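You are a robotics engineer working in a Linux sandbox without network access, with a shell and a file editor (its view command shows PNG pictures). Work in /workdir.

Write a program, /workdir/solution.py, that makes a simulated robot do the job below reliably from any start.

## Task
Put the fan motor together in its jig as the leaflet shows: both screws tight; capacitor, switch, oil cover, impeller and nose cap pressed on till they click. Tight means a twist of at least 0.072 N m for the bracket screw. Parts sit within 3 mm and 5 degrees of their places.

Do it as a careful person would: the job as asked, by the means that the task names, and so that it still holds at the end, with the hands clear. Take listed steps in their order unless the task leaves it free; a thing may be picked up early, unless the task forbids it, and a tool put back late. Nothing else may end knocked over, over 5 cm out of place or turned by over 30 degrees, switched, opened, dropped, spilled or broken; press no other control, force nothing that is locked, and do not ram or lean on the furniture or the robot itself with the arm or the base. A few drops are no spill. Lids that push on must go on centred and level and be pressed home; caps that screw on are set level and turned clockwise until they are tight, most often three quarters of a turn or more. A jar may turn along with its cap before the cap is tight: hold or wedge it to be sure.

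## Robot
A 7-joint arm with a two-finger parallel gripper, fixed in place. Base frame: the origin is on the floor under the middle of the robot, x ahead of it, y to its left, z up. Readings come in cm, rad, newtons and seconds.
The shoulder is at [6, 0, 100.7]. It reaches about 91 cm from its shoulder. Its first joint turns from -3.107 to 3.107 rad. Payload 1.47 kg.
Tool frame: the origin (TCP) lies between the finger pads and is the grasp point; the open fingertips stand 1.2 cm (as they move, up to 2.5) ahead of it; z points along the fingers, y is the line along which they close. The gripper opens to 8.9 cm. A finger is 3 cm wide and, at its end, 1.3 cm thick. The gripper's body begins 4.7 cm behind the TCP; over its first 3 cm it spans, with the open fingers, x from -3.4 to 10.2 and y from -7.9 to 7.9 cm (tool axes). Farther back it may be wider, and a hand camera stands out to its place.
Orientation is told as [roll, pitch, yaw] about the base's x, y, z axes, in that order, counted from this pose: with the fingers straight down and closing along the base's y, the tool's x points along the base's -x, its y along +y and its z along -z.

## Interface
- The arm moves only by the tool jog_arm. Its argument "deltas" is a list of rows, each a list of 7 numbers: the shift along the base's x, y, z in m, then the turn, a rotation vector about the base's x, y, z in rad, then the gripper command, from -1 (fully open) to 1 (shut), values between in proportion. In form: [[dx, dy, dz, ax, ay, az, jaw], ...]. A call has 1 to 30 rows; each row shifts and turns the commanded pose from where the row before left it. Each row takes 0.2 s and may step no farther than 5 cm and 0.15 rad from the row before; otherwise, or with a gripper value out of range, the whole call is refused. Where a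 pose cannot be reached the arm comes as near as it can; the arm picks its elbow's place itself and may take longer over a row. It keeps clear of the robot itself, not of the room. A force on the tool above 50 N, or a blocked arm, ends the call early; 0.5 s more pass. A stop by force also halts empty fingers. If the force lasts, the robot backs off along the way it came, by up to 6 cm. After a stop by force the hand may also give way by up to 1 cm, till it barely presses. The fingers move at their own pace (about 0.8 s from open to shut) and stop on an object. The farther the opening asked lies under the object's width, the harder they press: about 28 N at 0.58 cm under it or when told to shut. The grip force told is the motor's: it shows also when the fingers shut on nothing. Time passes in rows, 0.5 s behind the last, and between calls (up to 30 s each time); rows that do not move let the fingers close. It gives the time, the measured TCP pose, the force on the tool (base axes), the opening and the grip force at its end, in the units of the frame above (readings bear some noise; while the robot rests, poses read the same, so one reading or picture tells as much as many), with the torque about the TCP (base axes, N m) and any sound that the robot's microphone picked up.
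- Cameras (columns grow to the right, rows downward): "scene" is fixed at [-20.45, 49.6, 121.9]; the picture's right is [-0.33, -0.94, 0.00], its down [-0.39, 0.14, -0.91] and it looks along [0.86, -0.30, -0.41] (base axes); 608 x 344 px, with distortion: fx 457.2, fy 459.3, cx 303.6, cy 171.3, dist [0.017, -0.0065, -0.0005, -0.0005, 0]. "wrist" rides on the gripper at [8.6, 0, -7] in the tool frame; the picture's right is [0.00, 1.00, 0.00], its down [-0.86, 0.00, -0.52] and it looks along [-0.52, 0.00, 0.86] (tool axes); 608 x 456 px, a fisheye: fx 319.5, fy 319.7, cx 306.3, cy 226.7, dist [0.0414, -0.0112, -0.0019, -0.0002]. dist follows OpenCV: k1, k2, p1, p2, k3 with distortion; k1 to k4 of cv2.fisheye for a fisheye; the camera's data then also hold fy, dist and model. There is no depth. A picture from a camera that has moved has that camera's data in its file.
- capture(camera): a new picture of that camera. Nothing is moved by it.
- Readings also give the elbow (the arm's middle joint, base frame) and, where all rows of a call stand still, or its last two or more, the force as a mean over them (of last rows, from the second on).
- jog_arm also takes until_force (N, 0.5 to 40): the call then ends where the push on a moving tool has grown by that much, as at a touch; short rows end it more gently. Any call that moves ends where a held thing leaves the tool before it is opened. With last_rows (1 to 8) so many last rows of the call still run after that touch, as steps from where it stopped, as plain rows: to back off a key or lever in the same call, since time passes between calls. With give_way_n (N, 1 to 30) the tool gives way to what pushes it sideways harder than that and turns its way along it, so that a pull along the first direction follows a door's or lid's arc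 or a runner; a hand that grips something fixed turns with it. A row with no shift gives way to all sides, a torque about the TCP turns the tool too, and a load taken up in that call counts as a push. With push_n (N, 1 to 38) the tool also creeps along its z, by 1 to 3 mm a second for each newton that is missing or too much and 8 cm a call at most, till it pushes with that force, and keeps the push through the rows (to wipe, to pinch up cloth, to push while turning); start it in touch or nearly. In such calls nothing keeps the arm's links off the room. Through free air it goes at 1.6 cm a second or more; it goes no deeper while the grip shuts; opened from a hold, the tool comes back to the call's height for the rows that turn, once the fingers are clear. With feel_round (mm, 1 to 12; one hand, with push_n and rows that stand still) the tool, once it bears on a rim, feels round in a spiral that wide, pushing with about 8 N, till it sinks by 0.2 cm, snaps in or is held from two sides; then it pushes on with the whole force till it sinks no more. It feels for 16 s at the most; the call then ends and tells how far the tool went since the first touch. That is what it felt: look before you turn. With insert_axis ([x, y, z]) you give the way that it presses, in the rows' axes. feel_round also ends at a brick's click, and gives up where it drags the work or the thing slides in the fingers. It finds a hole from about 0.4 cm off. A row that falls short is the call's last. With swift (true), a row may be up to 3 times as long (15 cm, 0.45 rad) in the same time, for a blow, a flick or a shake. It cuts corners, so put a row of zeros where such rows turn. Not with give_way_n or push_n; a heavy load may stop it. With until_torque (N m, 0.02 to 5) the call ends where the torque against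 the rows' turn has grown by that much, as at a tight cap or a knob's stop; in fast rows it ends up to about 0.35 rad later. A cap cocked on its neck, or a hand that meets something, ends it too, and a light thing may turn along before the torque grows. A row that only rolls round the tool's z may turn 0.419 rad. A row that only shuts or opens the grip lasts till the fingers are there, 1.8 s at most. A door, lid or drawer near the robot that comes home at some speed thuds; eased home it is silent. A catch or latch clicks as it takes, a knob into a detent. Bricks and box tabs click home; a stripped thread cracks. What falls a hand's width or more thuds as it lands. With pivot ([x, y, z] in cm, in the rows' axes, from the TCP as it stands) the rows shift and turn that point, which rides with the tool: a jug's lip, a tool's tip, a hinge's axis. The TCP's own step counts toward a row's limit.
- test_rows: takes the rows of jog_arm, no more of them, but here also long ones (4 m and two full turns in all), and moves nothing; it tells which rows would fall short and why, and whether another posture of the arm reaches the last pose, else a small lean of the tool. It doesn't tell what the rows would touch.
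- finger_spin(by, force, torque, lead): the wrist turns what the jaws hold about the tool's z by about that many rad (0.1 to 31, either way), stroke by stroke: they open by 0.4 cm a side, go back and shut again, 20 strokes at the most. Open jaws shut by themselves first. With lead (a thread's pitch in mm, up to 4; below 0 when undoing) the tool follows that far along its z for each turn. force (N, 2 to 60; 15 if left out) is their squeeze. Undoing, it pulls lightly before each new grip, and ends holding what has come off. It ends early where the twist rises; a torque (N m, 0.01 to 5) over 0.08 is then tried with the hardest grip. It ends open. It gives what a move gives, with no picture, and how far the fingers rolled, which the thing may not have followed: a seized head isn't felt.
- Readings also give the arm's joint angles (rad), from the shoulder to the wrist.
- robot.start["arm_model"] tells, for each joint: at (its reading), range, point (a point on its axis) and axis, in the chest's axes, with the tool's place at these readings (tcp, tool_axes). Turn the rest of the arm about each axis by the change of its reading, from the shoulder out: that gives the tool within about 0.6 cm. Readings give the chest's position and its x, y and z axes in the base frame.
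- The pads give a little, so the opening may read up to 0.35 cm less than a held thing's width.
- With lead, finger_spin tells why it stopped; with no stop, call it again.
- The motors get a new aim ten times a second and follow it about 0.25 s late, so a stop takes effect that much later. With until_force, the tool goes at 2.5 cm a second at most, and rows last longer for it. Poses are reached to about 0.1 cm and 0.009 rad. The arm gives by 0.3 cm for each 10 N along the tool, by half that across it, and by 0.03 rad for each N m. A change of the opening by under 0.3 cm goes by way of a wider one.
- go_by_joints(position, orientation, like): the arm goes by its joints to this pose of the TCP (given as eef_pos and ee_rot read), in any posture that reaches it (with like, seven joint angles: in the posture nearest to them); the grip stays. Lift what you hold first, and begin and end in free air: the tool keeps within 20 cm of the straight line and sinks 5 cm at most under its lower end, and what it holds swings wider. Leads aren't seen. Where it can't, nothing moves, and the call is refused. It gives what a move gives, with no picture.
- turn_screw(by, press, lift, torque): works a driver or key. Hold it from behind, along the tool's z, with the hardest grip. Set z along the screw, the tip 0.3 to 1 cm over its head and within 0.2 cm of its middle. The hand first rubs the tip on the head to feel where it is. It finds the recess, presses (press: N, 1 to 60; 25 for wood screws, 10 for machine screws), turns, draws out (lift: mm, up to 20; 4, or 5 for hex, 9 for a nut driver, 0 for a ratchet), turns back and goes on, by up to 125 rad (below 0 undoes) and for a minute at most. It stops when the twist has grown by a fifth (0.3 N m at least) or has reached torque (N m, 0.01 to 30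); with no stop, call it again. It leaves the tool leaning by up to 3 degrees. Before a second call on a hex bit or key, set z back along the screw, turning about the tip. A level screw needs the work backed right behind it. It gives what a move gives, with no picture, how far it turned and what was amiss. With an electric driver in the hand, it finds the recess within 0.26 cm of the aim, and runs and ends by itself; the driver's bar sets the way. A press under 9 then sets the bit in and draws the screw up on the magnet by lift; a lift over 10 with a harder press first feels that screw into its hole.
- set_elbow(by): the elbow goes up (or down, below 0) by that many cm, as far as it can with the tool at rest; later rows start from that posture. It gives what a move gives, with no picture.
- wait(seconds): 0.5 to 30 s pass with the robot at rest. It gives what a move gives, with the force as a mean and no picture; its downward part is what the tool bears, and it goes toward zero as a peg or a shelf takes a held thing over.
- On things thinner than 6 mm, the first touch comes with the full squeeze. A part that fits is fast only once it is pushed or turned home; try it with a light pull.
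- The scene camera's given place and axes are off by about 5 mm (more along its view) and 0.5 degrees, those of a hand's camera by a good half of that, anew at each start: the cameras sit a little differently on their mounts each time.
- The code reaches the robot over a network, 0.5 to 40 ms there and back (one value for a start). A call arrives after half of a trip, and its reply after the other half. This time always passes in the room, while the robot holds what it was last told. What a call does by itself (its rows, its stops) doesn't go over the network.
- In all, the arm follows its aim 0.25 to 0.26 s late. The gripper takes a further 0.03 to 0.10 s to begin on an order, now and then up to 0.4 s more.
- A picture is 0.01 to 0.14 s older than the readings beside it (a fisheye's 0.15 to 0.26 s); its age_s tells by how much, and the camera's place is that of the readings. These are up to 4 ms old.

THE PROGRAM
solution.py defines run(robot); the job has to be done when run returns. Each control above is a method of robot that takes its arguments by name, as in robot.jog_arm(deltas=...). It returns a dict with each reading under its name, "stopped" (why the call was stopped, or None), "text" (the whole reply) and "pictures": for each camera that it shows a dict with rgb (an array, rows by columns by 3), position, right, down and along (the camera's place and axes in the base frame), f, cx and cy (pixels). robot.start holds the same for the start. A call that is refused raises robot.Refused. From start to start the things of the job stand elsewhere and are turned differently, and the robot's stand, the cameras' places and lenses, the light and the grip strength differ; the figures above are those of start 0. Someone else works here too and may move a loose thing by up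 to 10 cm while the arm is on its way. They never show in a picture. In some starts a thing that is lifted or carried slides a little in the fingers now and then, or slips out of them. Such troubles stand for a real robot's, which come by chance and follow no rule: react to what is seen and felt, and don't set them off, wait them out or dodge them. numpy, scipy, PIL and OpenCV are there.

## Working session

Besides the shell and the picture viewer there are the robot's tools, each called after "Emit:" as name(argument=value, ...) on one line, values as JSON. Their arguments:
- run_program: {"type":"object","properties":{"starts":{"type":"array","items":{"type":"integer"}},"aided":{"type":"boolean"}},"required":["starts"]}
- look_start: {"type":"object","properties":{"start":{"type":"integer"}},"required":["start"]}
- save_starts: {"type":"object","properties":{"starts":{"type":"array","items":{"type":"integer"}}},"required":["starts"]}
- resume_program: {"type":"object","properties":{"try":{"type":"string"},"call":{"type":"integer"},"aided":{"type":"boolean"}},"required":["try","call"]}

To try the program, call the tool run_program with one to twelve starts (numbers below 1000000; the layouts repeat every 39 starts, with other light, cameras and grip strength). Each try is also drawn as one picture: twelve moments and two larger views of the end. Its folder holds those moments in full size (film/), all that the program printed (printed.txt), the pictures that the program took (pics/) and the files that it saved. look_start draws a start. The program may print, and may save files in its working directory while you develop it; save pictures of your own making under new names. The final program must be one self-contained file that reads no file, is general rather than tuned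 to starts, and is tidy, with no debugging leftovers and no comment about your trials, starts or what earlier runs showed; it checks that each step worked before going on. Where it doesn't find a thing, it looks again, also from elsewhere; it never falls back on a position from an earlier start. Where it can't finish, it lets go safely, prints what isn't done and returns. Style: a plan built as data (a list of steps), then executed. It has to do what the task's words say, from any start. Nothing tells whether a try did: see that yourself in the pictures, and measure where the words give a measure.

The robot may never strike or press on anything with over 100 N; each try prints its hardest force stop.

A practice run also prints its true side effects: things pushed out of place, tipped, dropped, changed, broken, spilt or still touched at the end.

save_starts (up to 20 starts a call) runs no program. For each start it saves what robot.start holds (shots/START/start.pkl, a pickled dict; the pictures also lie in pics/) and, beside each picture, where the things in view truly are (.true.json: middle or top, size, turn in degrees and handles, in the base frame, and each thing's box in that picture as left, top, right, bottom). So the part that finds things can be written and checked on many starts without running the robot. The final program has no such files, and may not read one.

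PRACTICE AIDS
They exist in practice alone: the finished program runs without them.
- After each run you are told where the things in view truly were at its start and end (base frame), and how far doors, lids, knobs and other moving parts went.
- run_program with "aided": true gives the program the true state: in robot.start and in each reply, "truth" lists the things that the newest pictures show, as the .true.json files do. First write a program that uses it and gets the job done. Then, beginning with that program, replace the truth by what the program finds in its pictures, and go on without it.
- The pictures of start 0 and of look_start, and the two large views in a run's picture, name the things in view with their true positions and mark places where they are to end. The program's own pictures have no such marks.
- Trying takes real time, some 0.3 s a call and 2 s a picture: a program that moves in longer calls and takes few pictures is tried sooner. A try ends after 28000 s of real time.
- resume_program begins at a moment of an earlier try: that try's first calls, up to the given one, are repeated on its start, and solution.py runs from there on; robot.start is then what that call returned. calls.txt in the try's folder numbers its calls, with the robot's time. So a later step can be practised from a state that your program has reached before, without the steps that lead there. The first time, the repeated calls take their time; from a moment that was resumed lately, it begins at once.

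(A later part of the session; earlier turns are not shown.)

```bash
cd /workdir; cat src/80_work.py | tail -n +331; cat src/90_plan.py
```

```text
        path = []
        for height in heights:
            place = seat[:3, 3] + height * EZ
            if step.shaft is not None and height >= step.shaft:
                foot, axis = self.cell.things["rotor"].pose[:3, [3, 2]].T
                place = foot + axis * (place[2] - foot[2]) / axis[2]
            path.append(pose(place, axes))
        return path

    def plan(self, thing, goal, without=()):
        """The next transfer that brings a thing nearer to a pose, as if some things were not there,
        and whether it ends there."""
        start = self.hands.site(thing.kind, thing.pose, [thing, *without], FITS + DRAWING_FITS)
        end = self.hands.site(thing.kind, goal, [thing, *without])
        return plan_transfer(thing.kind, start, end, self.shunned.get(thing.name, ()))

    def plan_removal(self, thing, avoided):
        """A transfer that takes a thing to a free stretch of the bench, away from some points."""
        start = self.hands.site(thing.kind, thing.pose, [thing], FITS + DRAWING_FITS)
        for sites in spare_sites(thing.kind, self.cell.relief(), self.arm.chain, avoided):
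            best = Transfer()
            for site in sorted(sites, key=lambda site: abs(site.poses[0, 2, 2] - start.poses[0, 2, 2]))[:12]:
                found = best_transfer(thing.kind, start, site, best.cost - 0.3, self.shunned.get(thing.name, ()))
                best = found if found.grips else best
            if best.grips:
                return best
        return Transfer()

    def obstacle(self, thing, goal, cost):
        """A loose part whose removal makes a thing's transfer possible or much easier, or None."""
        spots = np.array([thing.middle, apply(goal, thing.kind.middle)])
        near = [(norm((other.middle - spots)[:, :2]).min() - 0.5 * other.kind.size, other) for other in self.cell.loose
                if other is not thing and other.kind is not SCREWDRIVER]
        near = [other for gap, other in sorted(near, key=first) if gap < 12]
        if not near or self.plan(thing, goal, near)[0].cost > min(cost - 1.5, 99):
            return None
        movable = []
        for other in near[:5]:
            if self.plan_removal(other, spots).grips:
                movable.append(other)
                if self.plan(thing, goal, [other])[0].cost < min(cost - 1.5, 99):
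                    return other
        return movable[0] if movable and cost == np.inf else None

    @contextmanager
    def trying(self, thing, transfer):
        """Shuns a transfer's grip from now on if it leads to trouble."""
        try:
            yield
        except Trouble:
            self.shunned.setdefault(thing.name, []).append(transfer.grip)
            raise

    def fetch(self, thing, goal):
        """Makes the next move that brings a thing nearer to a pose. Once the hand holds it for that pose,
        returns the transfer."""
        cell = self.cell
        for other in [other for other in cell.loose if other is not thing and cell.gone(other, cell.seen)]:
            cell.locate(other.name)
        bare, skin = Relief(cell.bench, cell.room.leaflet), thing.kind.shape.skin(0.3)
        obstacle = next((other for other in cell.loose if other is not thing and other.kind is not SCREWDRIVER
                         and bare.adding([other]).headroom(shifted(goal, 0.2 * EZ), skin, 0.3) < 0), None)
        transfer, direct = (Transfer(), False) if obstacle else self.plan(thing, goal)
        if not obstacle and transfer.cost > 4.5:
            obstacle = self.obstacle(thing, goal, transfer.cost)
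        if obstacle:
            avoided = np.array([thing.middle, apply(goal, thing.kind.middle)])
            thing = cell.locate(obstacle.name)
            transfer, direct = self.plan_removal(thing, avoided), False
        if not transfer.grips:
            transfer, direct = self.plan_removal(thing, [thing.middle]), False
        if not transfer.grips:
            raise Trouble(f"there is no way to take the {thing.name}")
        with self.trying(thing, transfer):
            self.hands.pick(thing, transfer)
            if not direct:
                self.hands.set_down(transfer.poses[1] @ inverse(cell.hold), transfer.opening(1))
        return transfer if direct else None

    def put_on(self, thing, step, transfer):
        """Brings the held part down on its place and lets it go."""
        cell, arm, hands = self.cell, self.arm, self.hands
        path = self.path(step, transfer.poses[1][:3, :3])
        cell.travel(shifted(path[0], 1.2 * EZ) @ inverse(cell.hold))
        if not hands.check_hold():
            raise Trouble(f"the {thing.name} does not sit in the fingers as it should")
        self.clicks = arm.clicks
        hands.lower(path, step)
        cell.fitted.append(thing)
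        hands.let_go(transfer.opening(1))

    def follow_motor(self, views, parts):
        """Fits the parts that are on the motor to some views: the foot bracket has play in the jig."""
        others, before = self.cell.others(), parts[0].pose
        fit(parts[:1], views, others, (0.2, 0.2, 0, 0, 0, 0.04), (6, 4, 3, 2, 1.5, 1, 1))
        for part in parts[1:]:
            part.pose = parts[0].pose @ inverse(before) @ part.pose
            if part.kind is ROTOR:
                fit([part], views, others, (0.03, 0.03, 0, 0.05, 0.05, 0), (6, 4, 3, 2, 1.5, 1), about=part.pose[:3, 3])
            else:
                fit([part], views, others, (0.05, 0.05, 0, 0, 0, 0.01), (2, 1.5, 1))

    def inspect(self, step, raised=0.35):
        """Looks at the motor from two sides, or more while in doubt, and makes sure that a part is in its place,
        or raised above it by so much at most."""
        cell, thing = self.cell, self.cell.things[step.part]
        spot, folds = apply(self.seat(step), thing.kind.middle), thing.kind.folds or np.inf
        views = cell.look_round(spot, 19, 1, cell.fitted)
        while len(views) < 4:
            views.append(cell.look_at(spot, 19, unlike=views, without=cell.fitted))
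            if cell.fitted[0] is not thing:
                self.follow_motor(views, cell.fitted[:-1])
            seat, trials = self.seat(step), []
            spin = heading(thing.pose) - wrap(heading(thing.pose) - heading(seat), 2 * np.pi / min(folds, 360))
            for height in np.arange(-SCREW_TRAVEL * (thing.kind is SCREW), step.depth + 0.3, 0.5):
                trial = Thing(thing.name, thing.kind, pose(seat[:3, 3] + height * EZ, yaw=spin))
                share = fit([trial], views, cell.others(thing), (0.15, 0.15, 0.3, 0.05, 0.05, 0.05), (5, 4, 3, 2, 1.5, 1))
                off = inverse(seat) @ trial.pose
                placed = norm(off[:2, 3]) < 0.3 and off[2, 2] > np.cos(8 * DEG) and off[2, 3] < raised
                trials.append((share * colour_match(trial, views, cell.others(thing)) * (1 + 0.15 * placed), placed, trial))
            score, placed, trial = max(trials, key=first)
            if placed and score > 0.14:
                break
        cell.seen, placed, off = views, placed and score > 0.1, inverse(seat) @ trial.pose
        if thing.kind is SCREW:
            thing.pose = shifted(seat, -EZ * SCREW_TRAVEL * (thing in self.fast))
        elif not placed and thing in self.fast:
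            thing.pose = pose(seat[:3, 3], yaw=spin)
        elif not placed:
            thing.pose = trial.pose if score > 0.1 else thing.pose
            raise Lost(f"the {thing.name} is not in its place")
        elif thing.kind is ROTOR or off[2, 3] > 0.35:
            thing.pose = trial.pose
        else:
            thing.pose = pose((*trial.pose[:2, 3], seat[2, 3]), yaw=heading(trial.pose))

    def finish(self, step):
        """Makes a part fast that has been let go on the motor, and checks it."""
        thing, clicked = self.cell.things[step.part], self.arm.clicks > self.clicks
        if step.finish == "screw":
            self.inspect(step)
            if not self.hands.screw_in(thing):
                print(f"The {thing.name} could not be felt to be tight.")
        if step.finish == "click" and not clicked:
            self.inspect(step, step.snug)
        if step.finish == "click" and (step.shaft is None or not clicked):
            self.hands.press(thing, step, self.seat(step), self.clicks)
        if step.finish == "screw" or (step.finish == "click" and self.arm.clicks > self.clicks):
            self.fast.add(thing)
        self.inspect(step)

    def take_stock(self, _):
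        self.cell.take_stock(self.cell.learn_bench())
        return True

    def fit_part(self, step):
        """Makes the next move with a part. Tells whether it is fast in its place."""
        if self.cell.things.get(step.part) not in self.cell.fitted:
            thing = self.cell.locate(step.part)
            transfer = self.fetch(thing, shifted(self.seat(step), step.drop * EZ))
            if not transfer:
                return False
            with self.trying(thing, transfer):
                self.put_on(thing, step, transfer)
        self.finish(step)
        return True

    def align(self, step):
        """Looks which way a fitted part points, and turns it if need be. Tells whether it pointed the right way."""
        cell, thing = self.cell, self.cell.things[step.part]
        views, period = cell.look_round(thing.middle, 24, 2, cell.fitted), 2 * np.pi / thing.kind.folds
        self.follow_motor(views, cell.fitted)
        trials = [Thing(thing.name, thing.kind, thing.pose @ pose(yaw=yaw)) for yaw in np.arange(0, period, 6 * DEG)]
        shares = [fit([trial], views, cell.others(thing), (0.1, 0.1, 0.05, 0, 0, 0.1), (8, 6, 4, 3, 2, 1)) for trial in trials]
        if max(shares) < 0.25:
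            raise Trouble(f"the {thing.name} is not to be seen in its place")
        thing.pose = trials[np.argmax(shares)].pose
        off = wrap(heading(cell.things["foot bracket"].pose) - heading(thing.pose), period)
        if abs(off) > 2.5 * DEG:
            self.hands.twirl(thing, step, off)
        return abs(off) <= 2.5 * DEG

    def recover(self):
        """Frees the hand after trouble."""
        cell, arm = self.cell, self.arm
        arm.call("wait", seconds=1.0)
        if cell.held and arm.opening > 0.12:
            self.hands.set_aside()
            return
        if cell.held:
            place = arm.tool @ cell.hold
            cell.held.pose = shifted(place, -EZ * cell.relief().headroom(place, cell.held.kind.shape.skin(0.3)))
            cell.held = None
        arm.grip(arm.opening + 0.8)
        arm.jog(arm.aim @ pose(-2 * EZ), 0.5)

    def carry_out(self, step):
        """Makes a step's moves till it is done, and starts afresh after trouble."""
        cell, troubles = self.cell, 0
        move = {Stocktaking: self.take_stock, Fitting: self.fit_part, Aligning: self.align}[type(step)]
        for _ in range(16):
            try:
                if troubles and cell.held:
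                    self.recover()
                if move(step):
                    return
            except (Trouble, ValueError) as trouble:
                print(f"Trouble in {step}: {trouble}.")
                troubles += 1
                if isinstance(trouble, Lost) and cell.fitted[-1] not in self.fast:
                    cell.fitted.pop()
                if troubles > 7:
                    raise
                if not cell.held:
                    with suppress(Trouble):
                        self.recover()
        raise Trouble(f"{step} comes to no end")

    def stand_clear(self):
        """Puts down what the hand holds and takes the hand away from the bench."""
        cell, arm = self.cell, self.arm
        if cell.held:
            with suppress(Trouble):
                self.recover()
        with suppress(Trouble):
            if cell.held:
                self.hands.land(arm.opening + 0.8)
            if cell.room:
                cell.travel(cell.bench @ pose((-2, -6, 24), aimed(90 * DEG, 0.0)))


# ---------------------------------------------------------------- the plan

PLAN = [
    Stocktaking(),
    Fitting("foot bracket", "jig", (0, 0, 0), 0.6),
    Fitting("switch", "foot bracket", (0, 4.6, 0.6), 0.7, finish="click", snug=0.95, straddle=1.1),
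    Fitting("capacitor", "foot bracket", (0, -4.5, 0.6), 0.7, finish="click", snug=0.95),
    Fitting("plain bush", "foot bracket", (0, 0, 0.4), 0.8),
    Fitting("stator", "foot bracket", (0, 0, 1.35), 3.8),
    Fitting("rotor", "plain bush", (0, 0, 0.45), 4.4),
    Fitting("spacer", "rotor", (0, 0, 4.3), 6.8, drop=0.7, shaft=2.2),
    Fitting("top bracket", "foot bracket", (0, 0, 5.1), 6.0, shaft=4.6),
    Fitting("first screw", "top bracket", (-4, 0, 5.3), 1.15, finish="screw"),
    Fitting("second screw", "top bracket", (4, 0, 5.3), 1.15, finish="screw"),
    Fitting("flanged bush", "top bracket", (0, 0, 5.55), 5.5, shaft=1.6),
    Fitting("oil cover", "rotor", (0, 0, 6.45), 4.6, shaft=0, finish="click", snug=1.0, straddle=1.4),
    Fitting("impeller", "rotor", (0, 0, 7.8), 3.3, shaft=0, finish="click", snug=2.0, straddle=1.0),
    Fitting("nose cap", "rotor", (0, 0, 10.0), 1.1, shaft=0, finish="click", snug=0.6),
    Aligning("impeller", 3.2, 1.45),
]


def run(robot):
    assembly, left = Assembly(robot), list(PLAN)
    try:
        while left:
            assembly.carry_out(left[0])
            print(f"Done: {left.pop(0)}.")
    except (Trouble, ValueError) as trouble:
        print(f"Stopped: {trouble}. Not done: {', '.join(map(str, left))}.")
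    assembly.stand_clear()
```

```bash
cd /workdir; cat src/60_grips.py
```

```text
# ---------------------------------------------------------------- choosing grips

@dataclass(eq=False)
class Faces:
    """Two opposite faces by which a part can be held. They lie along the y of a frame, a width apart,
    and reach so far along its x and its z."""
    frame: np.ndarray
    width: float
    reach: tuple
    cost: float = 0.0
    rough: bool = False         # good for moving the part, not for fitting it


def sides(width, low, high, half=0.0, yaw=0, x=0.0, cost=0.0):
    return Faces(pose((x, 0, (low + high) / 2), yaw=yaw * DEG), width, (half, (high - low) / 2), cost)


def ends(height, reach, cost=1.0):
    return [Faces(pose(EZ * height / 2, turn(way * DEG * EX)), height, reach, cost) for way in (90, -90)]


FACES = {
    FOOT: [sides(1.18, 2.3, 5.5, 0, yaw, x, 0.6 * abs(np.cos(yaw * DEG))) for x in (-4, 4) for yaw in range(0, 360, 30)],
    CAPACITOR: [sides(3.36, 0.8, 3.05, 0.6, 90), sides(1.42, 0.8, 3.05, 1.55), *ends(3.17, (0.7, 0), 2.0)],
    SWITCH: [sides(2.0, 0.8, 2.55, 0.65, 90), sides(1.5, 0.8, 2.55, 0.9), *ends(3.17, (0.5, 0), 2.0)],
    PLAIN_BUSH: [sides(1.74, 0.05, 1.55), *ends(1.6, (0.6, 0.6))],
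    STATOR: [sides(5.58, 0.55, 3.0, 0, yaw, cost=abs(yaw) / 150) for yaw in range(-45, 46, 15)],
    ROTOR: [sides(0.98, 4.0, 7.25), sides(0.58, 7.5, 10.5, cost=0.5), sides(2.7, 1.7, 3.75)],
    SPACER: [sides(1.6, 0.05, 0.97), *ends(1.02, (0.55, 0.55))],
    TOP_BRACKET: [sides(3.0, 0.6, 1.28, 4.8),
                  *(Faces(pose(0.97 * EZ, turn(roll * DEG * EX)), 3.08, (4.8, 0.1), 1.0, True) for roll in (-14, -11, 11, 14)),
                  *(Faces(pose((x, 0, 0.94)), 3.0, (0.9, 0.34), 1.0, True) for x in (-4, 4))],
    SCREW: [sides(0.88, 1.65, 1.97), *ends(1.99, (0.15, 0.15))],
    FLANGED_BUSH: [sides(2.5, 0.95, 1.66), *ends(1.71, (0.6, 0.6))],
    OIL_COVER: [sides(3.2, 0.05, 1.17), *ends(1.22, (1.1, 1.1))],
    IMPELLER: [sides(3.2, 1.2, 2.13, 0, yaw) for yaw in range(0, 120, 15)],
    NOSE_CAP: [sides(2.22, 0.05, 1.15)],
}


class Grips:
    """The tool poses, in a part's axes, that hold it by two faces. Each comes from one of a ring of ways."""

    def __init__(self, kind, faces):
        self.width, tip, frame, (half, rise) = faces.width, fingertip(faces.width), faces.frame, faces.reach
        self.endwise, self.rough = abs(frame[2, 1]) > 0.5, faces.rough
        count = 1 if self.endwise and not kind.folds else 48
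        self.ways = frame @ pose(axes=aimed(0.0, np.arange(count) * 7.5 * DEG)) @ pose(-tip * EZ)
        patch = apply(frame, lattice(*[span(-r, r, np.clip(r / 4, 0.04, 0.15)) for r in (half, 0, rise)]))
        aside = np.array([0, 0.4, 0.8, 1.05, 1.28, *np.arange(1.7, max(half, rise) + 1.2, 0.6)])
        shifts = lattice(np.unique(np.r_[aside, -aside]), [0], 0.15 * np.arange(-10, 12))
        costs = np.array([self.judge(shifts, *(apply(back, p) for p in (patch, kind.shape.skin(0.2), kind.middle)))
                          for back in inverse(self.ways)])
        self.way, shift = np.nonzero(np.isfinite(costs))
        self.poses, self.cost = self.ways[self.way] @ pose(shifts[shift]), costs[self.way, shift] + faces.cost

    def only(self, grip):
        """The like of these grips with one tool pose alone."""
        one = copy(self)
        one.ways, one.poses, one.way, one.cost = grip[None], grip[None], np.zeros(1, int), np.zeros(1)
        return one

    def judge(self, shifts, patch, skin, weight_at):
        """How poorly the pads hold the part's faces at some shifts of the tool; without end where they cannot."""
        tip, (aside, column) = fingertip(self.width), np.unique(shifts[:, 0], return_inverse=True)
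        across = np.abs(skin[:, 0] - aside[:, None])
        wider = (across < 1.65) & (np.abs(np.abs(skin[:, 1]) - self.width / 2 - 2.5) < 2.46)
        deepest = np.minimum(np.where(wider, skin[:, 2], 99).min(1) - tip - 0.08, np.where(across < 4, skin[:, 2], 99).min(1) + 4)
        x, behind = patch[:, 0] - shifts[:, :1], tip + shifts[:, 2:] - patch[:, 2]
        within = np.minimum(1.5 - np.abs(x), np.minimum(behind, 3.2 - behind))
        covered, secure = (within > 0.02) / ((within > 0.02).sum(1, keepdims=True) + 1e-9), within.max(1)
        middle = [(covered * c).sum(1) for c in (x, behind)]
        length = np.sqrt(12 * sum((covered * (c - m[:, None]) ** 2).sum(1) for c, m in zip((x, behind), middle)))
        lever = np.hypot(weight_at[0] - shifts[:, 0] - middle[0], tip - weight_at[2] + shifts[:, 2] - middle[1])
        cost = 0.2 / secure.clip(0.1, 0.7) + 0.35 / length.clip(0.1) + 0.12 * lever + 0.1 * np.abs(shifts[:, 0])
        return np.where((secure > 0.14) & (length > 0.2) & (behind.min(1) < 0.5) & (shifts[:, 2] < deepest[column]), cost, np.inf)


@cache
def grips_of(kind):
    return [Grips(kind, faces) for faces in FACES[kind]]


@dataclass(frozen=True)
class Fit:
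    """How the open hand fits round a part: each finger's gap, the margin kept, and how far the hand
    stands off the part's middle, so that one finger draws the part in."""
    gap: float
    margin: float
    cost: float
    aside: float = 0.0

    def opening(self, width):
        return round(min(WIDE_OPEN, width + 2 * (self.gap + abs(self.aside))), 2)

    @cache
    def swept(self, width):
        """Points that the hand passes as it comes along the tool's z and closes: tips, palm and fingers."""
        apart = fingers(self.opening(width)).skin(0.5)
        points = np.r_[apart, fingers(width).skin(0.5), apart[::2] - 2.5 * EZ]
        if self.aside:
            points = np.r_[points, fingers(round(width + self.gap + abs(self.aside), 2)).skin(0.5)]
        tips = points[points[:, 2] > fingertip(self.opening(width)) - 0.2]
        return [p + self.aside * EY for p in (tips, PALM.skin(1.3), points)]


FITS = [Fit(0.2, 0.1, 1.0), Fit(0.35, 0.2, 0.4), Fit(0.6, 0.4, 0.0)]
DRAWING_FITS = [Fit(0.3, 0.1, 3.0 + 0.4 * abs(aside), aside) for aside in (-0.8, 0.8, -1.5, 1.5)]


class Site:
    """A pose of a part among its neighbours, where it is to be taken or let go."""

    def __init__(self, kind, place, relief, chain, fits=FITS):
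        if not kind.folds:
            level = cross(EZ, place[:3, 2])
            side = unit(level if norm(level) > 0.1 else cross(place[:3, 2], relief.bench[:3, 0]))
            place = pose(place[:3, 3], np.c_[cross(side, place[:3, 2]), side, place[:3, 2]])
        self.poses = place @ pose(yaw=np.arange(0, 360, 360 / (kind.folds or 24)) * DEG)
        self.kind, self.relief, self.chain, self.fits, self.reach, self.tried = kind, relief, chain, fits, {}, {}

    def reach_costs(self, grips):
        """For each way and each of the part's like poses: how awkward it is for the arm."""
        if grips not in self.reach:
            tools = self.poses @ grips.ways[:, None]
            lean = np.arccos((-tools[..., 2, 2]).clip(-1, 1))
            steepest = 98 if self.poses[0, 2, 3] > TABLE + 5 else 68
            fair = (lean < steepest * DEG) & (np.abs(tools[..., 2, 1]) < 0.75) & (tools[..., 2, 0] > -0.8)
            costs = np.full(lean.shape, np.inf)
            if fair.any():
                outward = unit((self.poses[0, :3, 3] - self.chain.shoulder) * (1, 1, 0))
                backed = np.outer(4 * (-tools[fair][:, :3, 2] @ outward).clip(0), outward)
                joints, strain = self.chain.strains(tools[fair])
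                strain = np.maximum(strain, self.chain.strains(shifted(tools[fair], 3 * EZ + backed), joints)[1])
                free = self.relief.headroom(np.eye(4), self.chain.link_points(joints), 0.8) > 0.5
                costs[fair] = np.where(free, 0.7 * lean[fair] ** 2 + 0.6 * tools[fair][:, 2, 1] ** 2 + strain, np.inf)
            self.reach[grips] = costs
        return self.reach[grips]

    def best(self, grips, index):
        """For some of the grips: the least cost here, with the like pose and the fit that give it."""
        known = self.tried.setdefault(grips, np.full((len(grips.cost), 3), np.nan))
        new = index[np.isnan(known[index, 0])]
        reach = self.reach_costs(grips)[grips.way[new]]
        costs, fits = np.full(reach.shape, np.inf), np.zeros(reach.shape)
        for number, fit in enumerate(self.fits):
            roomier = 0 < number < len(FITS)
            rows, columns = np.nonzero(np.isfinite(costs) if roomier else np.isfinite(reach) & np.isinf(costs))
            tools = self.poses[columns] @ grips.poses[new[rows]]
            tips, palm, swept = fit.swept(grips.width)
            for points, margin, above in ((tips, fit.margin, 0.1), (palm, 2 * fit.margin, 0.3), (swept, fit.margin, 0.1)):
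                free = self.relief.headroom(tools, points, margin) > above
                rows, columns, tools = rows[free], columns[free], tools[free]
            if fit.aside:
                drawn = shifted(self.poses[columns], fit.aside * tools[:, :3, 1])
                free = (self.relief.headroom(drawn, self.kind.shape.skin(0.5)) > -0.1) & (np.abs(tools[:, 2, 1]) < 0.05)
                rows, columns = rows[free], columns[free]
            costs[rows, columns], fits[rows, columns] = reach[rows, columns] + fit.cost, number
        which = costs.argmin(1)
        known[new] = np.c_[costs.min(1), which, fits[np.arange(len(new)), which]]
        return known[index].T


@dataclass
class Transfer:
    """A grip that serves at two sites, with the part's poses and the hand's fits there."""
    cost: float = np.inf
    grips: Grips = None
    index: int = 0
    poses: tuple = ()
    fits: tuple = ()

    @property
    def grip(self):
        return self.grips.poses[self.index]

    def opening(self, end):
        return self.fits[end].opening(self.grips.width)


def best_transfer(kind, start, end, bound=np.inf, shunned=(), exact=False):
    """The cheapest grip that takes a part from one site to another. Grips like the shunned ones cost more."""
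    found = Transfer(bound)
    for grips in grips_of(kind):
        if grips.cost.min() > found.cost or (exact and grips.rough):
            continue
        extra = grips.cost + sum(0.6 * (norm(turn_between(grips.poses, old)) < 0.1) for old in shunned)
        least = extra + sum(site.reach_costs(grips).min(1)[grips.way] for site in (start, end))
        order, batch = np.argsort(least), 600 // len(start.poses)
        for row in range(0, len(order), batch):
            index = order[row:row + batch]
            index = index[least[index] < found.cost]
            if not len(index):
                break
            index = index[np.isfinite(start.best(grips, index)[0])]
            both = [site.best(grips, index) for site in (start, end)]
            total = extra[index] + both[0][0] + both[1][0]
            if len(index) and total.min() < found.cost:
                i = total.argmin()
                found = Transfer(total[i], grips, index[i], [s.poses[int(e[1, i])] for s, e in zip((start, end), both)],
                                 [s.fits[int(e[2, i])] for s, e in zip((start, end), both)])
    return found if found.grips else Transfer()


def spare_sites(kind, relief, chain, avoided=(), rests=None):
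    """Lists of sites, each on a free stretch of the bench near the jig, for the ways in which a part can lie."""
    if rests is None:
        rests = [shortest_turn(down, -EZ) for down in kind.downs[:3 if kind is CAPACITOR else 2]]
        rests = [shortest_turn(kind.downs[2], -EZ)] if kind is SCREW else rests
    spots = apply(relief.bench, lattice(np.arange(-24, 25), np.arange(BENCH_FRONT + 4, 18), [0]))
    room = cv2.distanceTransform((relief.heights < 0.1).astype(np.uint8), cv2.DIST_L2, 3) * relief.CELL
    room = room[relief.cells(apply(relief.back, spots))] - 0.7 * kind.size
    merit = room.clip(None, 4) - 0.04 * norm(spots - relief.bench[:3, 3]) - 0.3 * (norm((spots - chain.shoulder)[:, :2]) - 58).clip(0)
    merit -= sum(0.5 * (14 - norm((spots - point)[:, :2])).clip(0) for point in avoided)
    for _ in range(3):
        spot, sites = spots[merit.argmax()], []
        for rest in rests:
            around = 1 if abs(rest[2, 2]) > 0.99 and not kind.folds else 12
            for place in pose(axes=rest, yaw=np.arange(around) * 30 * DEG + heading(relief.bench)):
                place = shifted(place, spot - place[:3, :3] @ kind.middle)
                place = shifted(place, EZ * (TABLE - apply(place, kind.shape.skin(0.1))[:, 2].min()))
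                if relief.headroom(place, kind.shape.skin(0.3), 0.6) > -0.1:
                    sites.append(Site(kind, place, relief, chain))
        merit[norm(spots - spot) < 6] = -99
        yield sites


def plan_transfer(kind, start, seat, shunned=()):
    """The next transfer that brings a part nearer to its seat, and whether it ends there."""
    detour = 1.0
    best, direct = best_transfer(kind, start, seat, shunned=shunned, exact=True), True
    total = best.cost
    for sites in spare_sites(kind, start.relief, start.chain):
        if total < 3.5 + 2 * min(grips.cost.min() for grips in grips_of(kind)):
            break
        for site in sites:
            there = best_transfer(kind, start, site, total - detour - 1, shunned)
            onward = best_transfer(kind, site, seat, total - detour - there.cost, exact=True) if there.grips else there
            if onward.grips:
                best, direct, total = there, False, there.cost + onward.cost + detour
        if best.grips:
            break
    return best, direct
```

```bash
cd /workdir; cat src/55_find.py src/50_fit.py
```

```text
# ---------------------------------------------------------------- finding things

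SURE = 0.3      # a thing that fits the views so well is beyond doubt


def colour_volume(kind, views, known, bench, area):
    """How much the views agree on a kind's colours in the cells over an area (u0, u1, v0, v1) of the bench."""
    cell = np.array([0.2, 0.2, max(0.25, (min(2 * kind.size, 9) + 2.5) / 16)])
    corner = np.array([area[0], area[2], cell[2] / 2])
    coarse = np.ceil([(area[1] - area[0]) / 0.8, (area[3] - area[2]) / 0.8]).astype(int)
    sheet = lattice(np.arange(coarse[0]) * 0.8 + 0.3, np.arange(coarse[1]) * 0.8 + 0.3, [0]).reshape(*coarse, 3) + corner
    total = np.zeros((16, 4 * coarse[0], 4 * coarse[1], 2), np.float32)
    for view in views:
        unexplained = view.clear.copy()
        for thing in known:
            shape = thing.kind.shape
            details = shape if thing.kind.colours else Shape(rods=[*shape.rods, *[(*b[:3], b[4], b[4]) for b in shape.bores]])
            view.blot(unexplained, thing.pose, details.pieces, 3)
        own = sum(view.colours[name] for name in kind.colours)
        weight = unexplained * (0.35 + 0.65 * (own + view.colours["bench"]).clip(0, 1))
        if "grey" in kind.colours or kind is SCREW:
            weight *= 1 - 0.7 * view.beyond
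        image = np.dstack([own * weight, weight + 0.15 * (view.clear - unexplained)])
        for level, layer in enumerate(total):
            points = apply(bench, sheet + EZ * level * cell[2])
            near = cv2.resize((30 / norm(points - view.eye)).astype(np.float32) ** 2, None, fx=4, fy=4)
            layer += view.sample(image, cv2.resize(view.project(points).astype(np.float32), None, fx=4, fy=4)) * near[..., None]
    volume = np.pad(np.moveaxis(total[..., 0] / (total[..., 1] + 0.15), 0, 2) ** 2, 1)
    return volume, pose(-corner / cell + 1.5, np.diag(1 / cell)) @ inverse(bench)


def likely_poses(kind, volume, to_cells, ground, chance, count, usual):
    """Poses in which a thing fills a coloured blob of the volume, resting in its usual way or in any way."""
    inside, outside = kind.probes

    def values(poses, points):
        index = apply((to_cells @ poses).astype(np.float32), points).astype(np.int32)
        return volume[tuple(index[..., i].clip(0, volume.shape[i] - 1) for i in range(3))].mean(1)

    def judged(axes, places):
        poses = pose(places - axes @ kind.middle, axes)
        poses[:, 2, 3] -= ground.headroom(poses, inside * 0.9 + kind.middle * 0.1) - 0.04 * kind.size
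        return poses, (values(poses, inside) - 0.8 * values(poses, outside)) * ground.before_leaflet(apply(poses, kind.middle))

    draws = 2500 if usual else 6000
    weights = volume.ravel() ** 3
    cells = np.flatnonzero(weights >= 1e-3 * weights.max())
    weights = weights[cells].astype(float) + 1e-12
    cells = np.transpose(np.unravel_index(chance.choice(cells, draws, p=weights / weights.sum()), volume.shape))
    rests = np.array([shortest_turn(down, -EZ) for down in kind.downs[:1 if usual else None]])
    leans = chance.normal(0, 0.4, (draws, 3)) * (chance.random((draws, 1)) < 0.25 * (not usual))
    axes = turn(np.outer(chance.uniform(0, 2 * np.pi, draws), EZ) + leans) @ rests[chance.integers(len(rests), size=draws)]
    offsets = (axes @ (chance.choice(inside, draws) - kind.middle)[..., None])[..., 0]
    poses, scores = judged(axes, apply(inverse(to_cells), cells + 0.5) - offsets * chance.random((draws, 1)) ** 0.3)
    for spread, keep in ((1, 60), (0.7, 40), (0.5, 30), (0.3, 20), (0.2, 20)):
        best = distinct(kind, poses, scores, keep)
        poses, scores, brood = poses[best], scores[best], np.repeat(poses[best], 24, 0)
        twists = chance.normal(0, 0.25 * spread, (len(brood), 3))
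        twists[::1 if usual else 2, :2] = 0
        shifts = chance.normal(0, spread * (0.15 + 0.08 * kind.size), (len(brood), 3))
        young, their = judged(turn(twists) @ brood[:, :3, :3], apply(brood, kind.middle) + shifts)
        poses, scores = np.r_[poses, young], np.r_[scores, their]
    best = distinct(kind, poses, scores, count)
    return poses[best][scores[best] > 0.4 * scores.max()]


def distinct(kind, poses, scores, count):
    """The best poses that differ from each other, and only a few from any one place."""
    middles, left, chosen = apply(poses, kind.middle), scores.copy(), []
    crowd = np.zeros(len(poses))
    while len(chosen) < count and left.max() > -1:
        best = left.argmax()
        chosen.append(best)
        away = norm(middles - middles[best])
        alike = np.abs(poses[:, :3, 2] @ poses[best, :3, 2]) > 0.93
        if kind.folds:
            alike &= np.abs(poses[:, :3, 0] @ poses[best, :3, 0]) > 0.93
        crowd += away < kind.size
        left[(alike & (away < 0.3 + 0.25 * kind.size)) | (crowd >= max(3, count / 4))] = -9
    return np.array(chosen)


def colour_match(thing, views, others):
    """How well the views show a thing's colours on it, and other colours round it."""
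    kind, others = thing.kind, [other for other in others if other is not thing]
    inside, outside = kind.probes
    spots = np.r_[inside[:70] * 0.9 + kind.middle * 0.1, outside, np.reshape([spot for spot, _ in kind.marks], (-1, 3))]
    group = np.r_[[0] * 70, [1] * len(outside), 2 + np.arange(len(kind.marks))].astype(int)
    total, count = np.zeros(group.max() + 1), np.full(group.max() + 1, 1e-3)
    for view in views:
        eye = apply(inverse(thing.pose), view.eye)
        free = ~kind.shape.hides(spots + 2 * kind.size * unit(spots - eye), eye)
        shown = view.unhidden(apply(thing.pose, spots), others)
        shown = shown[free[shown] | (group[shown] != 1)]
        if len(shown):
            pixels = view.project(apply(thing.pose, spots[shown]))[None]
            own = sum(view.sample(view.colours[name], pixels)[0] for name in kind.colours)
            marked = [view.sample(view.colours[name], pixels)[0] for _, name in kind.marks]
            counts = view.sample(view.clear, pixels)[0] * (1 - 0.8 * (kind is SCREW) * view.sample(view.beyond, pixels)[0])
            np.add.at(total, group[shown], np.choose(group[shown], [own, own, *marked]) * counts)
            np.add.at(count, group[shown], counts)
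    doubt = np.r_[0, 0, [0.5] * len(kind.marks)]
    body, around, *marks = (total + 0.5 * doubt) / (count + doubt)
    return (0.6 * body + 0.4 * np.mean(marks or body)) * (1 - 0.8 * around)


def best_views(thing, views, count=6):
    """The nearest views that have the thing in the picture."""
    showing = [v for v in views if v.sample(v.clear, v.project(thing.middle)[None, None])[0, 0] > 0.9]
    return sorted(showing, key=lambda view: norm(view.eye - thing.middle))[:count]


def resting_poses(thing, ground):
    """The poses near a thing's own in which it lies at rest on a level face."""
    kind, down = thing.kind, -thing.pose[2, :3]
    spins = np.arange(0, 360, 360 // kind.folds) * DEG if kind.folds else [np.arctan2(down[0], -down[1])]
    downs = np.array([turn(EZ * spin) @ unit(d) for d in kind.downs for spin in spins])
    downs = np.unique(np.r_[downs, -downs if kind.reversible else downs].round(5) + 0, axis=0)
    for near in downs[downs @ down > np.cos(0.2 + 0.2 / kind.size)]:
        righting = turn_between(np.eye(3), shortest_turn(thing.pose[:3, :3] @ near, -EZ))
        flat = nudged(thing.pose, np.r_[0, 0, 0, righting], thing.middle)
        lowest = apply(flat, kind.shape.skin(0.1))[:, 2].min()
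        level = min((TABLE, TABLE + ground.height_at(thing.middle)), key=lambda z: abs(z - lowest))
        if abs(level - lowest) < 0.4 + 0.1 * kind.size:
            yield shifted(flat, EZ * (level - lowest))


def propped(thing, others, ground):
    """Is there anything that a thing could lean on?"""
    points = apply(thing.pose, thing.kind.shape.skin(0.3))
    near = [apply(other.pose, other.kind.shape.skin(0.3)) for other in others
            if norm(other.middle - thing.middle) < other.kind.size + thing.kind.size]
    touching = near and np.isfinite(cKDTree(points).query(np.concatenate(near), distance_upper_bound=0.4)[0]).any()
    return touching or not ground.before_leaflet(points).all()


def settle(thing, views, others, ground, reaches=(3, 2, 2, 1.5, 1, 1), level=False):
    """Fits a loose thing to the views, at rest on its support where they allow it. Returns how well it fits."""
    kind, views, others = thing.kind, best_views(thing, views), [other for other in others if other is not thing]
    share = fit([thing], views, others, (0.5, 0.5, 0.3, 0, 0, 0.3) if level else (0.5, 0.5, 0.3, 0.25, 0.25, 0.3), reaches)
    trials = [(share * (0.88 if kind is not SCREW and propped(thing, others, ground) else 0.55), thing.pose)]
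    for place in resting_poses(thing, ground):
        flat = Thing(thing.name, kind, place)
        trials.append((fit([flat], views, others, (0.5, 0.5, 0, 0, 0, 0.3), (3, 1.5, 1)) + 0.05, flat.pose))
    share, thing.pose = max(trials, key=first)
    sunk = ground.headroom(thing.pose, kind.probes[0] * 0.7 + kind.middle * 0.3)
    odd = kind.downs[0] == UPRIGHT and not kind.reversible and thing.pose[2, 2] < -0.5
    possible = -0.3 < sunk < 0.4 + 0.3 * kind.size and ground.before_leaflet(thing.pose[:3, 3] if kind is SCREW else thing.middle)
    return share * colour_match(thing, views, others) * (1 if possible else 0.4) * (1 - 0.15 * odd)


def shaken(thing, views, others, chance):
    """The pose near a thing's own, leaning or not, whose edges the views bear out best."""
    views, best = best_views(thing, views, 4), (0, thing)
    for _ in range(24):
        shake = chance.normal(0, [0.1 + 0.04 * thing.kind.size] * 3 + [0.12] * 3)
        trial = Thing(thing.name, thing.kind, nudged(best[1].pose, shake, best[1].middle))
        reaches = np.array([3, 2, 1.5, 1, 0.8, 0.5, 0.5, 0, 0]) * min(4, thing.kind.size)
        best = max(best, (fit([trial], views, others, (0.5, 0.5, 0.5, 0.25, 0.25, 0.3), reaches.clip(1)), trial), key=first)
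    return best[1]


def find(name, kind, views, known, ground, area, chance):
    """The candidates for a thing in an area of the bench, the best first, with how well they fit."""
    volume, to_cells = colour_volume(kind, views, known, ground.bench, area)
    found = []
    for usual, count in ((True, 3), (False, 5)):
        for place in likely_poses(kind, volume, to_cells, ground, chance, count * (2 if kind is SCREW else 1), usual):
            variants = [0 * EZ]
            if kind.folds == 1:
                variants.append(np.pi * EZ)
            elif not kind.reversible and not (usual and kind.downs[0] == UPRIGHT):
                variants.append(np.pi * EY)
            if kind is SWITCH:
                variants += [np.pi / 2 * EY, -np.pi / 2 * EY]
            for variant in variants:
                thing = Thing(name, kind, place @ pose(kind.middle, turn(variant)) @ pose(-kind.middle))
                found.append((settle(thing, views, known, ground, level=usual), thing))
    for attempt in range(12):
        found.sort(key=first, reverse=True)
        if not found or found[0][0] > 0.45:
            break
        near = found[attempt % min(3, len(found))][1]
        shake = chance.normal(0, [0.1 + 0.06 * kind.size] * 3 + [0.15] * 3)
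        thing = Thing(name, kind, nudged(near.pose, shake, near.middle))
        found.append((settle(thing, views, known, ground), thing))
    score, near = max(found, key=first, default=(0, None))
    if 0.2 * SURE < score < SURE:
        thing = shaken(near, views, known, chance)
        found.append((settle(thing, views, known, ground), thing))
    return sorted(found, key=first, reverse=True)


# ---------------------------------------------------------------- fitting shapes to pictures

@dataclass(eq=False)
class Thing:
    name: str
    kind: Kind
    pose: np.ndarray = None
    outline: tuple = None       # its edges as one picture showed them, to be looked for in place of its kind's

    @property
    def middle(self):
        return apply(self.pose, self.kind.middle)


def visible_edges(thing, view, others):
    """Points on the edges of a thing that a view should show, and their directions, in the thing's axes."""
    if thing.outline:
        return thing.outline
    distance = norm(thing.middle - view.eye)
    spacing = next((s for s in (0.12, 0.2, 0.35) if s > distance / 110 * min(2, 0.6 + thing.kind.size / 5)), 0.6)
    points, tangents, out = thing.kind.shape.edges(apply(inverse(thing.pose), view.eye), spacing)
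    placed = apply(thing.pose, points + 0.03 * out)
    kept = view.unhidden(placed, [other for other in others if other is not thing])
    return points[kept], tangents[kept]


def pulls(place, edges, view, reach):
    """Edge points in the room, their offsets in the picture, the offsets' weights and slopes."""
    points = apply(place, edges[0])
    offset, weight, slope = view.nearest_edges(points, edges[1] @ place[:3, :3].T, reach)
    weight *= np.where(points[:, 2] < TABLE + 0.1, 0.25, 1) / (1 + (2 * offset / reach) ** 2)
    return points, offset, weight, slope


def traced(thing, view, others):
    """A thing's edges, set right on those in a view; None if the view shows too few of them."""
    points, tangents = edges = visible_edges(thing, view, others)
    if not len(points):
        return None
    _, offset, weight, slope = pulls(thing.pose, edges, view, 5)
    points, kept = points + (slope * (offset / norm(slope) ** 2)[:, None]) @ thing.pose[:3, :3], weight > 0.05
    return (points[kept], tangents[kept]) if kept.sum() > 7 else None


def fit(things, views, others, slack, reaches=(4, 3, 2, 1.5, 1, 1), axes=np.eye(3), about=None, worth=np.inf):
    """Moves things together till their edges lie on those in the views. The slack tells how far they may
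    be off along and about the axes; a view is worth so many separate readings at most.
    Returns the share of their edges that the views bear out."""
    about, moved = things[0].middle if about is None else about, np.zeros(6)
    basis = np.kron(np.eye(2), axes)
    stiffness = np.diag(1 / np.maximum(slack, 1e-4) ** 2)
    found = shown = 0
    for round_, reach in enumerate(reaches):
        if round_ % 3 == 0:
            seen = [(thing, view, visible_edges(thing, view, others)) for thing in things for view in views]
        normal, pull, found, shown = stiffness.copy(), -stiffness @ moved, 0, 0
        for thing, view, edges in seen:
            if len(edges[0]):
                points, offset, weight, slope = pulls(thing.pose, edges, view, reach)
                rows = np.c_[slope, cross(points - about, slope)] @ basis
                counted = weight / (reach ** 2 + 2 * weight.sum() / worth)
                normal += rows.T @ (rows * counted[:, None])
                pull += rows.T @ (counted * offset)
                found += weight.sum()
                shown += np.where(points[:, 2] < TABLE + 0.1, 0.25, 1).sum()
        step = np.linalg.solve(normal, pull)
        moved += step
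        for thing in things:
            thing.pose = nudged(thing.pose, basis @ step, about)
        about = about + axes @ step[:3]
    return found / (shown + 5)


def calibrate(fixtures, views, others, mount, reaches):
    """Fits the fixtures and the camera's place on its mount together. Returns that place."""
    size = 6 + 3 * len(fixtures)
    for reach in reaches:
        normal, pull = np.eye(size) * 10, np.zeros(size)
        for view, (index, thing) in product(views, enumerate(fixtures)):
            edges = visible_edges(thing, view, others)
            if len(edges[0]) and norm(thing.middle - view.eye) < 45:
                points, offset, weight, slope = pulls(thing.pose, edges, view, reach)
                rows, axes = np.zeros((len(points), size)), view.pose[:3, :3]
                rows[:, :6] = -np.c_[slope @ axes, cross(points - view.eye, slope) @ axes]
                rows[:, 6 + 3 * index:9 + 3 * index] = np.c_[slope[:, :2], cross(points - thing.middle, slope)[:, 2]]
                normal += rows.T @ (rows * weight[:, None])
                pull += rows.T @ (weight * offset)
        step = np.linalg.solve(normal, pull)
        mount = mount @ pose(step[:3], turn(step[3:6]))
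        for view in views:
            view.pose = view.nominal @ mount
        for thing, (x, y, yaw) in zip(fixtures, step[6:].reshape(-1, 3)):
            thing.pose = nudged(thing.pose, np.array([x, y, 0, 0, 0, yaw]), thing.middle)
    return mount


def find_bench(views, middle, half, cell, yaws):
    """Where the wooden fixtures stand on the green bench, near a place: the jig's pose and how well it fits."""
    def sheet(extent):
        steps = np.arange(-extent, extent + cell / 2, cell)
        return lattice(steps, steps, [0]).reshape(len(steps), len(steps), 3)

    maps = []
    for height in (1.2, 0):
        total, count = 0, 1e-3
        for view in views:
            logs, seen = view.flatten(view.logs, sheet(half + 36) + (*middle[:2], TABLE + height))
            red, blue = logs[..., 1], logs[..., 2]
            if height:
                match = ((red - blue - 0.35) / 0.2).clip(0, 1) * ((red - 0.05) / 0.1).clip(0, 1)
            else:
                match = ((-red - blue - 0.1) / 0.1).clip(0, 1) * (-red / 0.05).clip(0, 1)
            total, count = total + seen * (2 * match - 1), count + seen
        maps.append((total / count).astype(np.float32))
    found = []
    for yaw in yaws:
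        u, v, _ = (sheet(36) @ turn(yaw * EZ)).transpose(2, 0, 1)
        off = np.min([np.maximum(np.abs(u - x) - kind.shape.boxes[0, 0, 1], np.abs(v - y) - kind.shape.boxes[0, 1, 1])
                      for kind, (x, y) in FIXTURES.values()], 0)
        beyond, near = np.maximum(u - 30, -11 - v), (u > -25) & (v < 22)
        patterns = [(off < 0, (off > 0.5) & (off < 4)), (near & (beyond < 0) & (off > 1), near & (beyond > 0) & (beyond < 6))]
        score = sum(cv2.matchTemplate(image, (yes / yes.sum() - no / no.sum()).astype(np.float32), cv2.TM_CCORR)
                    for image, (yes, no) in zip(maps, patterns))
        place = np.array(np.unravel_index(score.argmax(), score.shape)) * cell - half + middle[:2]
        found.append((pose((*place, TABLE), yaw=yaw), score.max()))
    return max(found, key=lambda entry: entry[1])


def bench_green(views, bench):
    """The bench top's own brightness and hue in the views."""
    spots = apply(bench, lattice(np.arange(-28, 29), np.arange(-10, 23), [0]))[None]
    return np.median(np.concatenate([logs[clear > 0.99] for logs, clear in (v.flatten(v.logs, spots) for v in views)]), 0)


def find_leaflet(views, bench, green):
    """The line v = a + b u along which the leaflet's foot meets the bench, and the u of its middle."""
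    u, v = np.arange(-33, 30.1, 0.5), np.arange(14, 36, 0.1)
    spots, rise = apply(bench, lattice(u, v, [0])).reshape(len(u), len(v), 3), 0
    for view in views:
        logs, clear = view.flatten(view.logs, spots)
        paper = (norm(logs[..., 1:] - green[1:]) / 0.15).clip(0, 1)
        rise += sum(np.roll(paper, -k, 1) - np.roll(paper, k, 1) for k in (1, 3, 5)) * np.roll(clear, -5, 1) * clear
    lines = lattice(np.arange(20, 30, 0.1), np.arange(-0.12, 0.12, 0.005))
    rows = ((lines[:, :1] + lines[:, 1:] * u - v[0]) / 0.1).round().astype(int)
    along = rise[np.arange(len(u)), rows]
    best = along.sum(1).argmax()
    under = np.convolve((along[best] / np.median(along[best])).clip(0, 1), np.ones(85), "valid")
    return (*lines[best], u[42 + under.argmax()])
```

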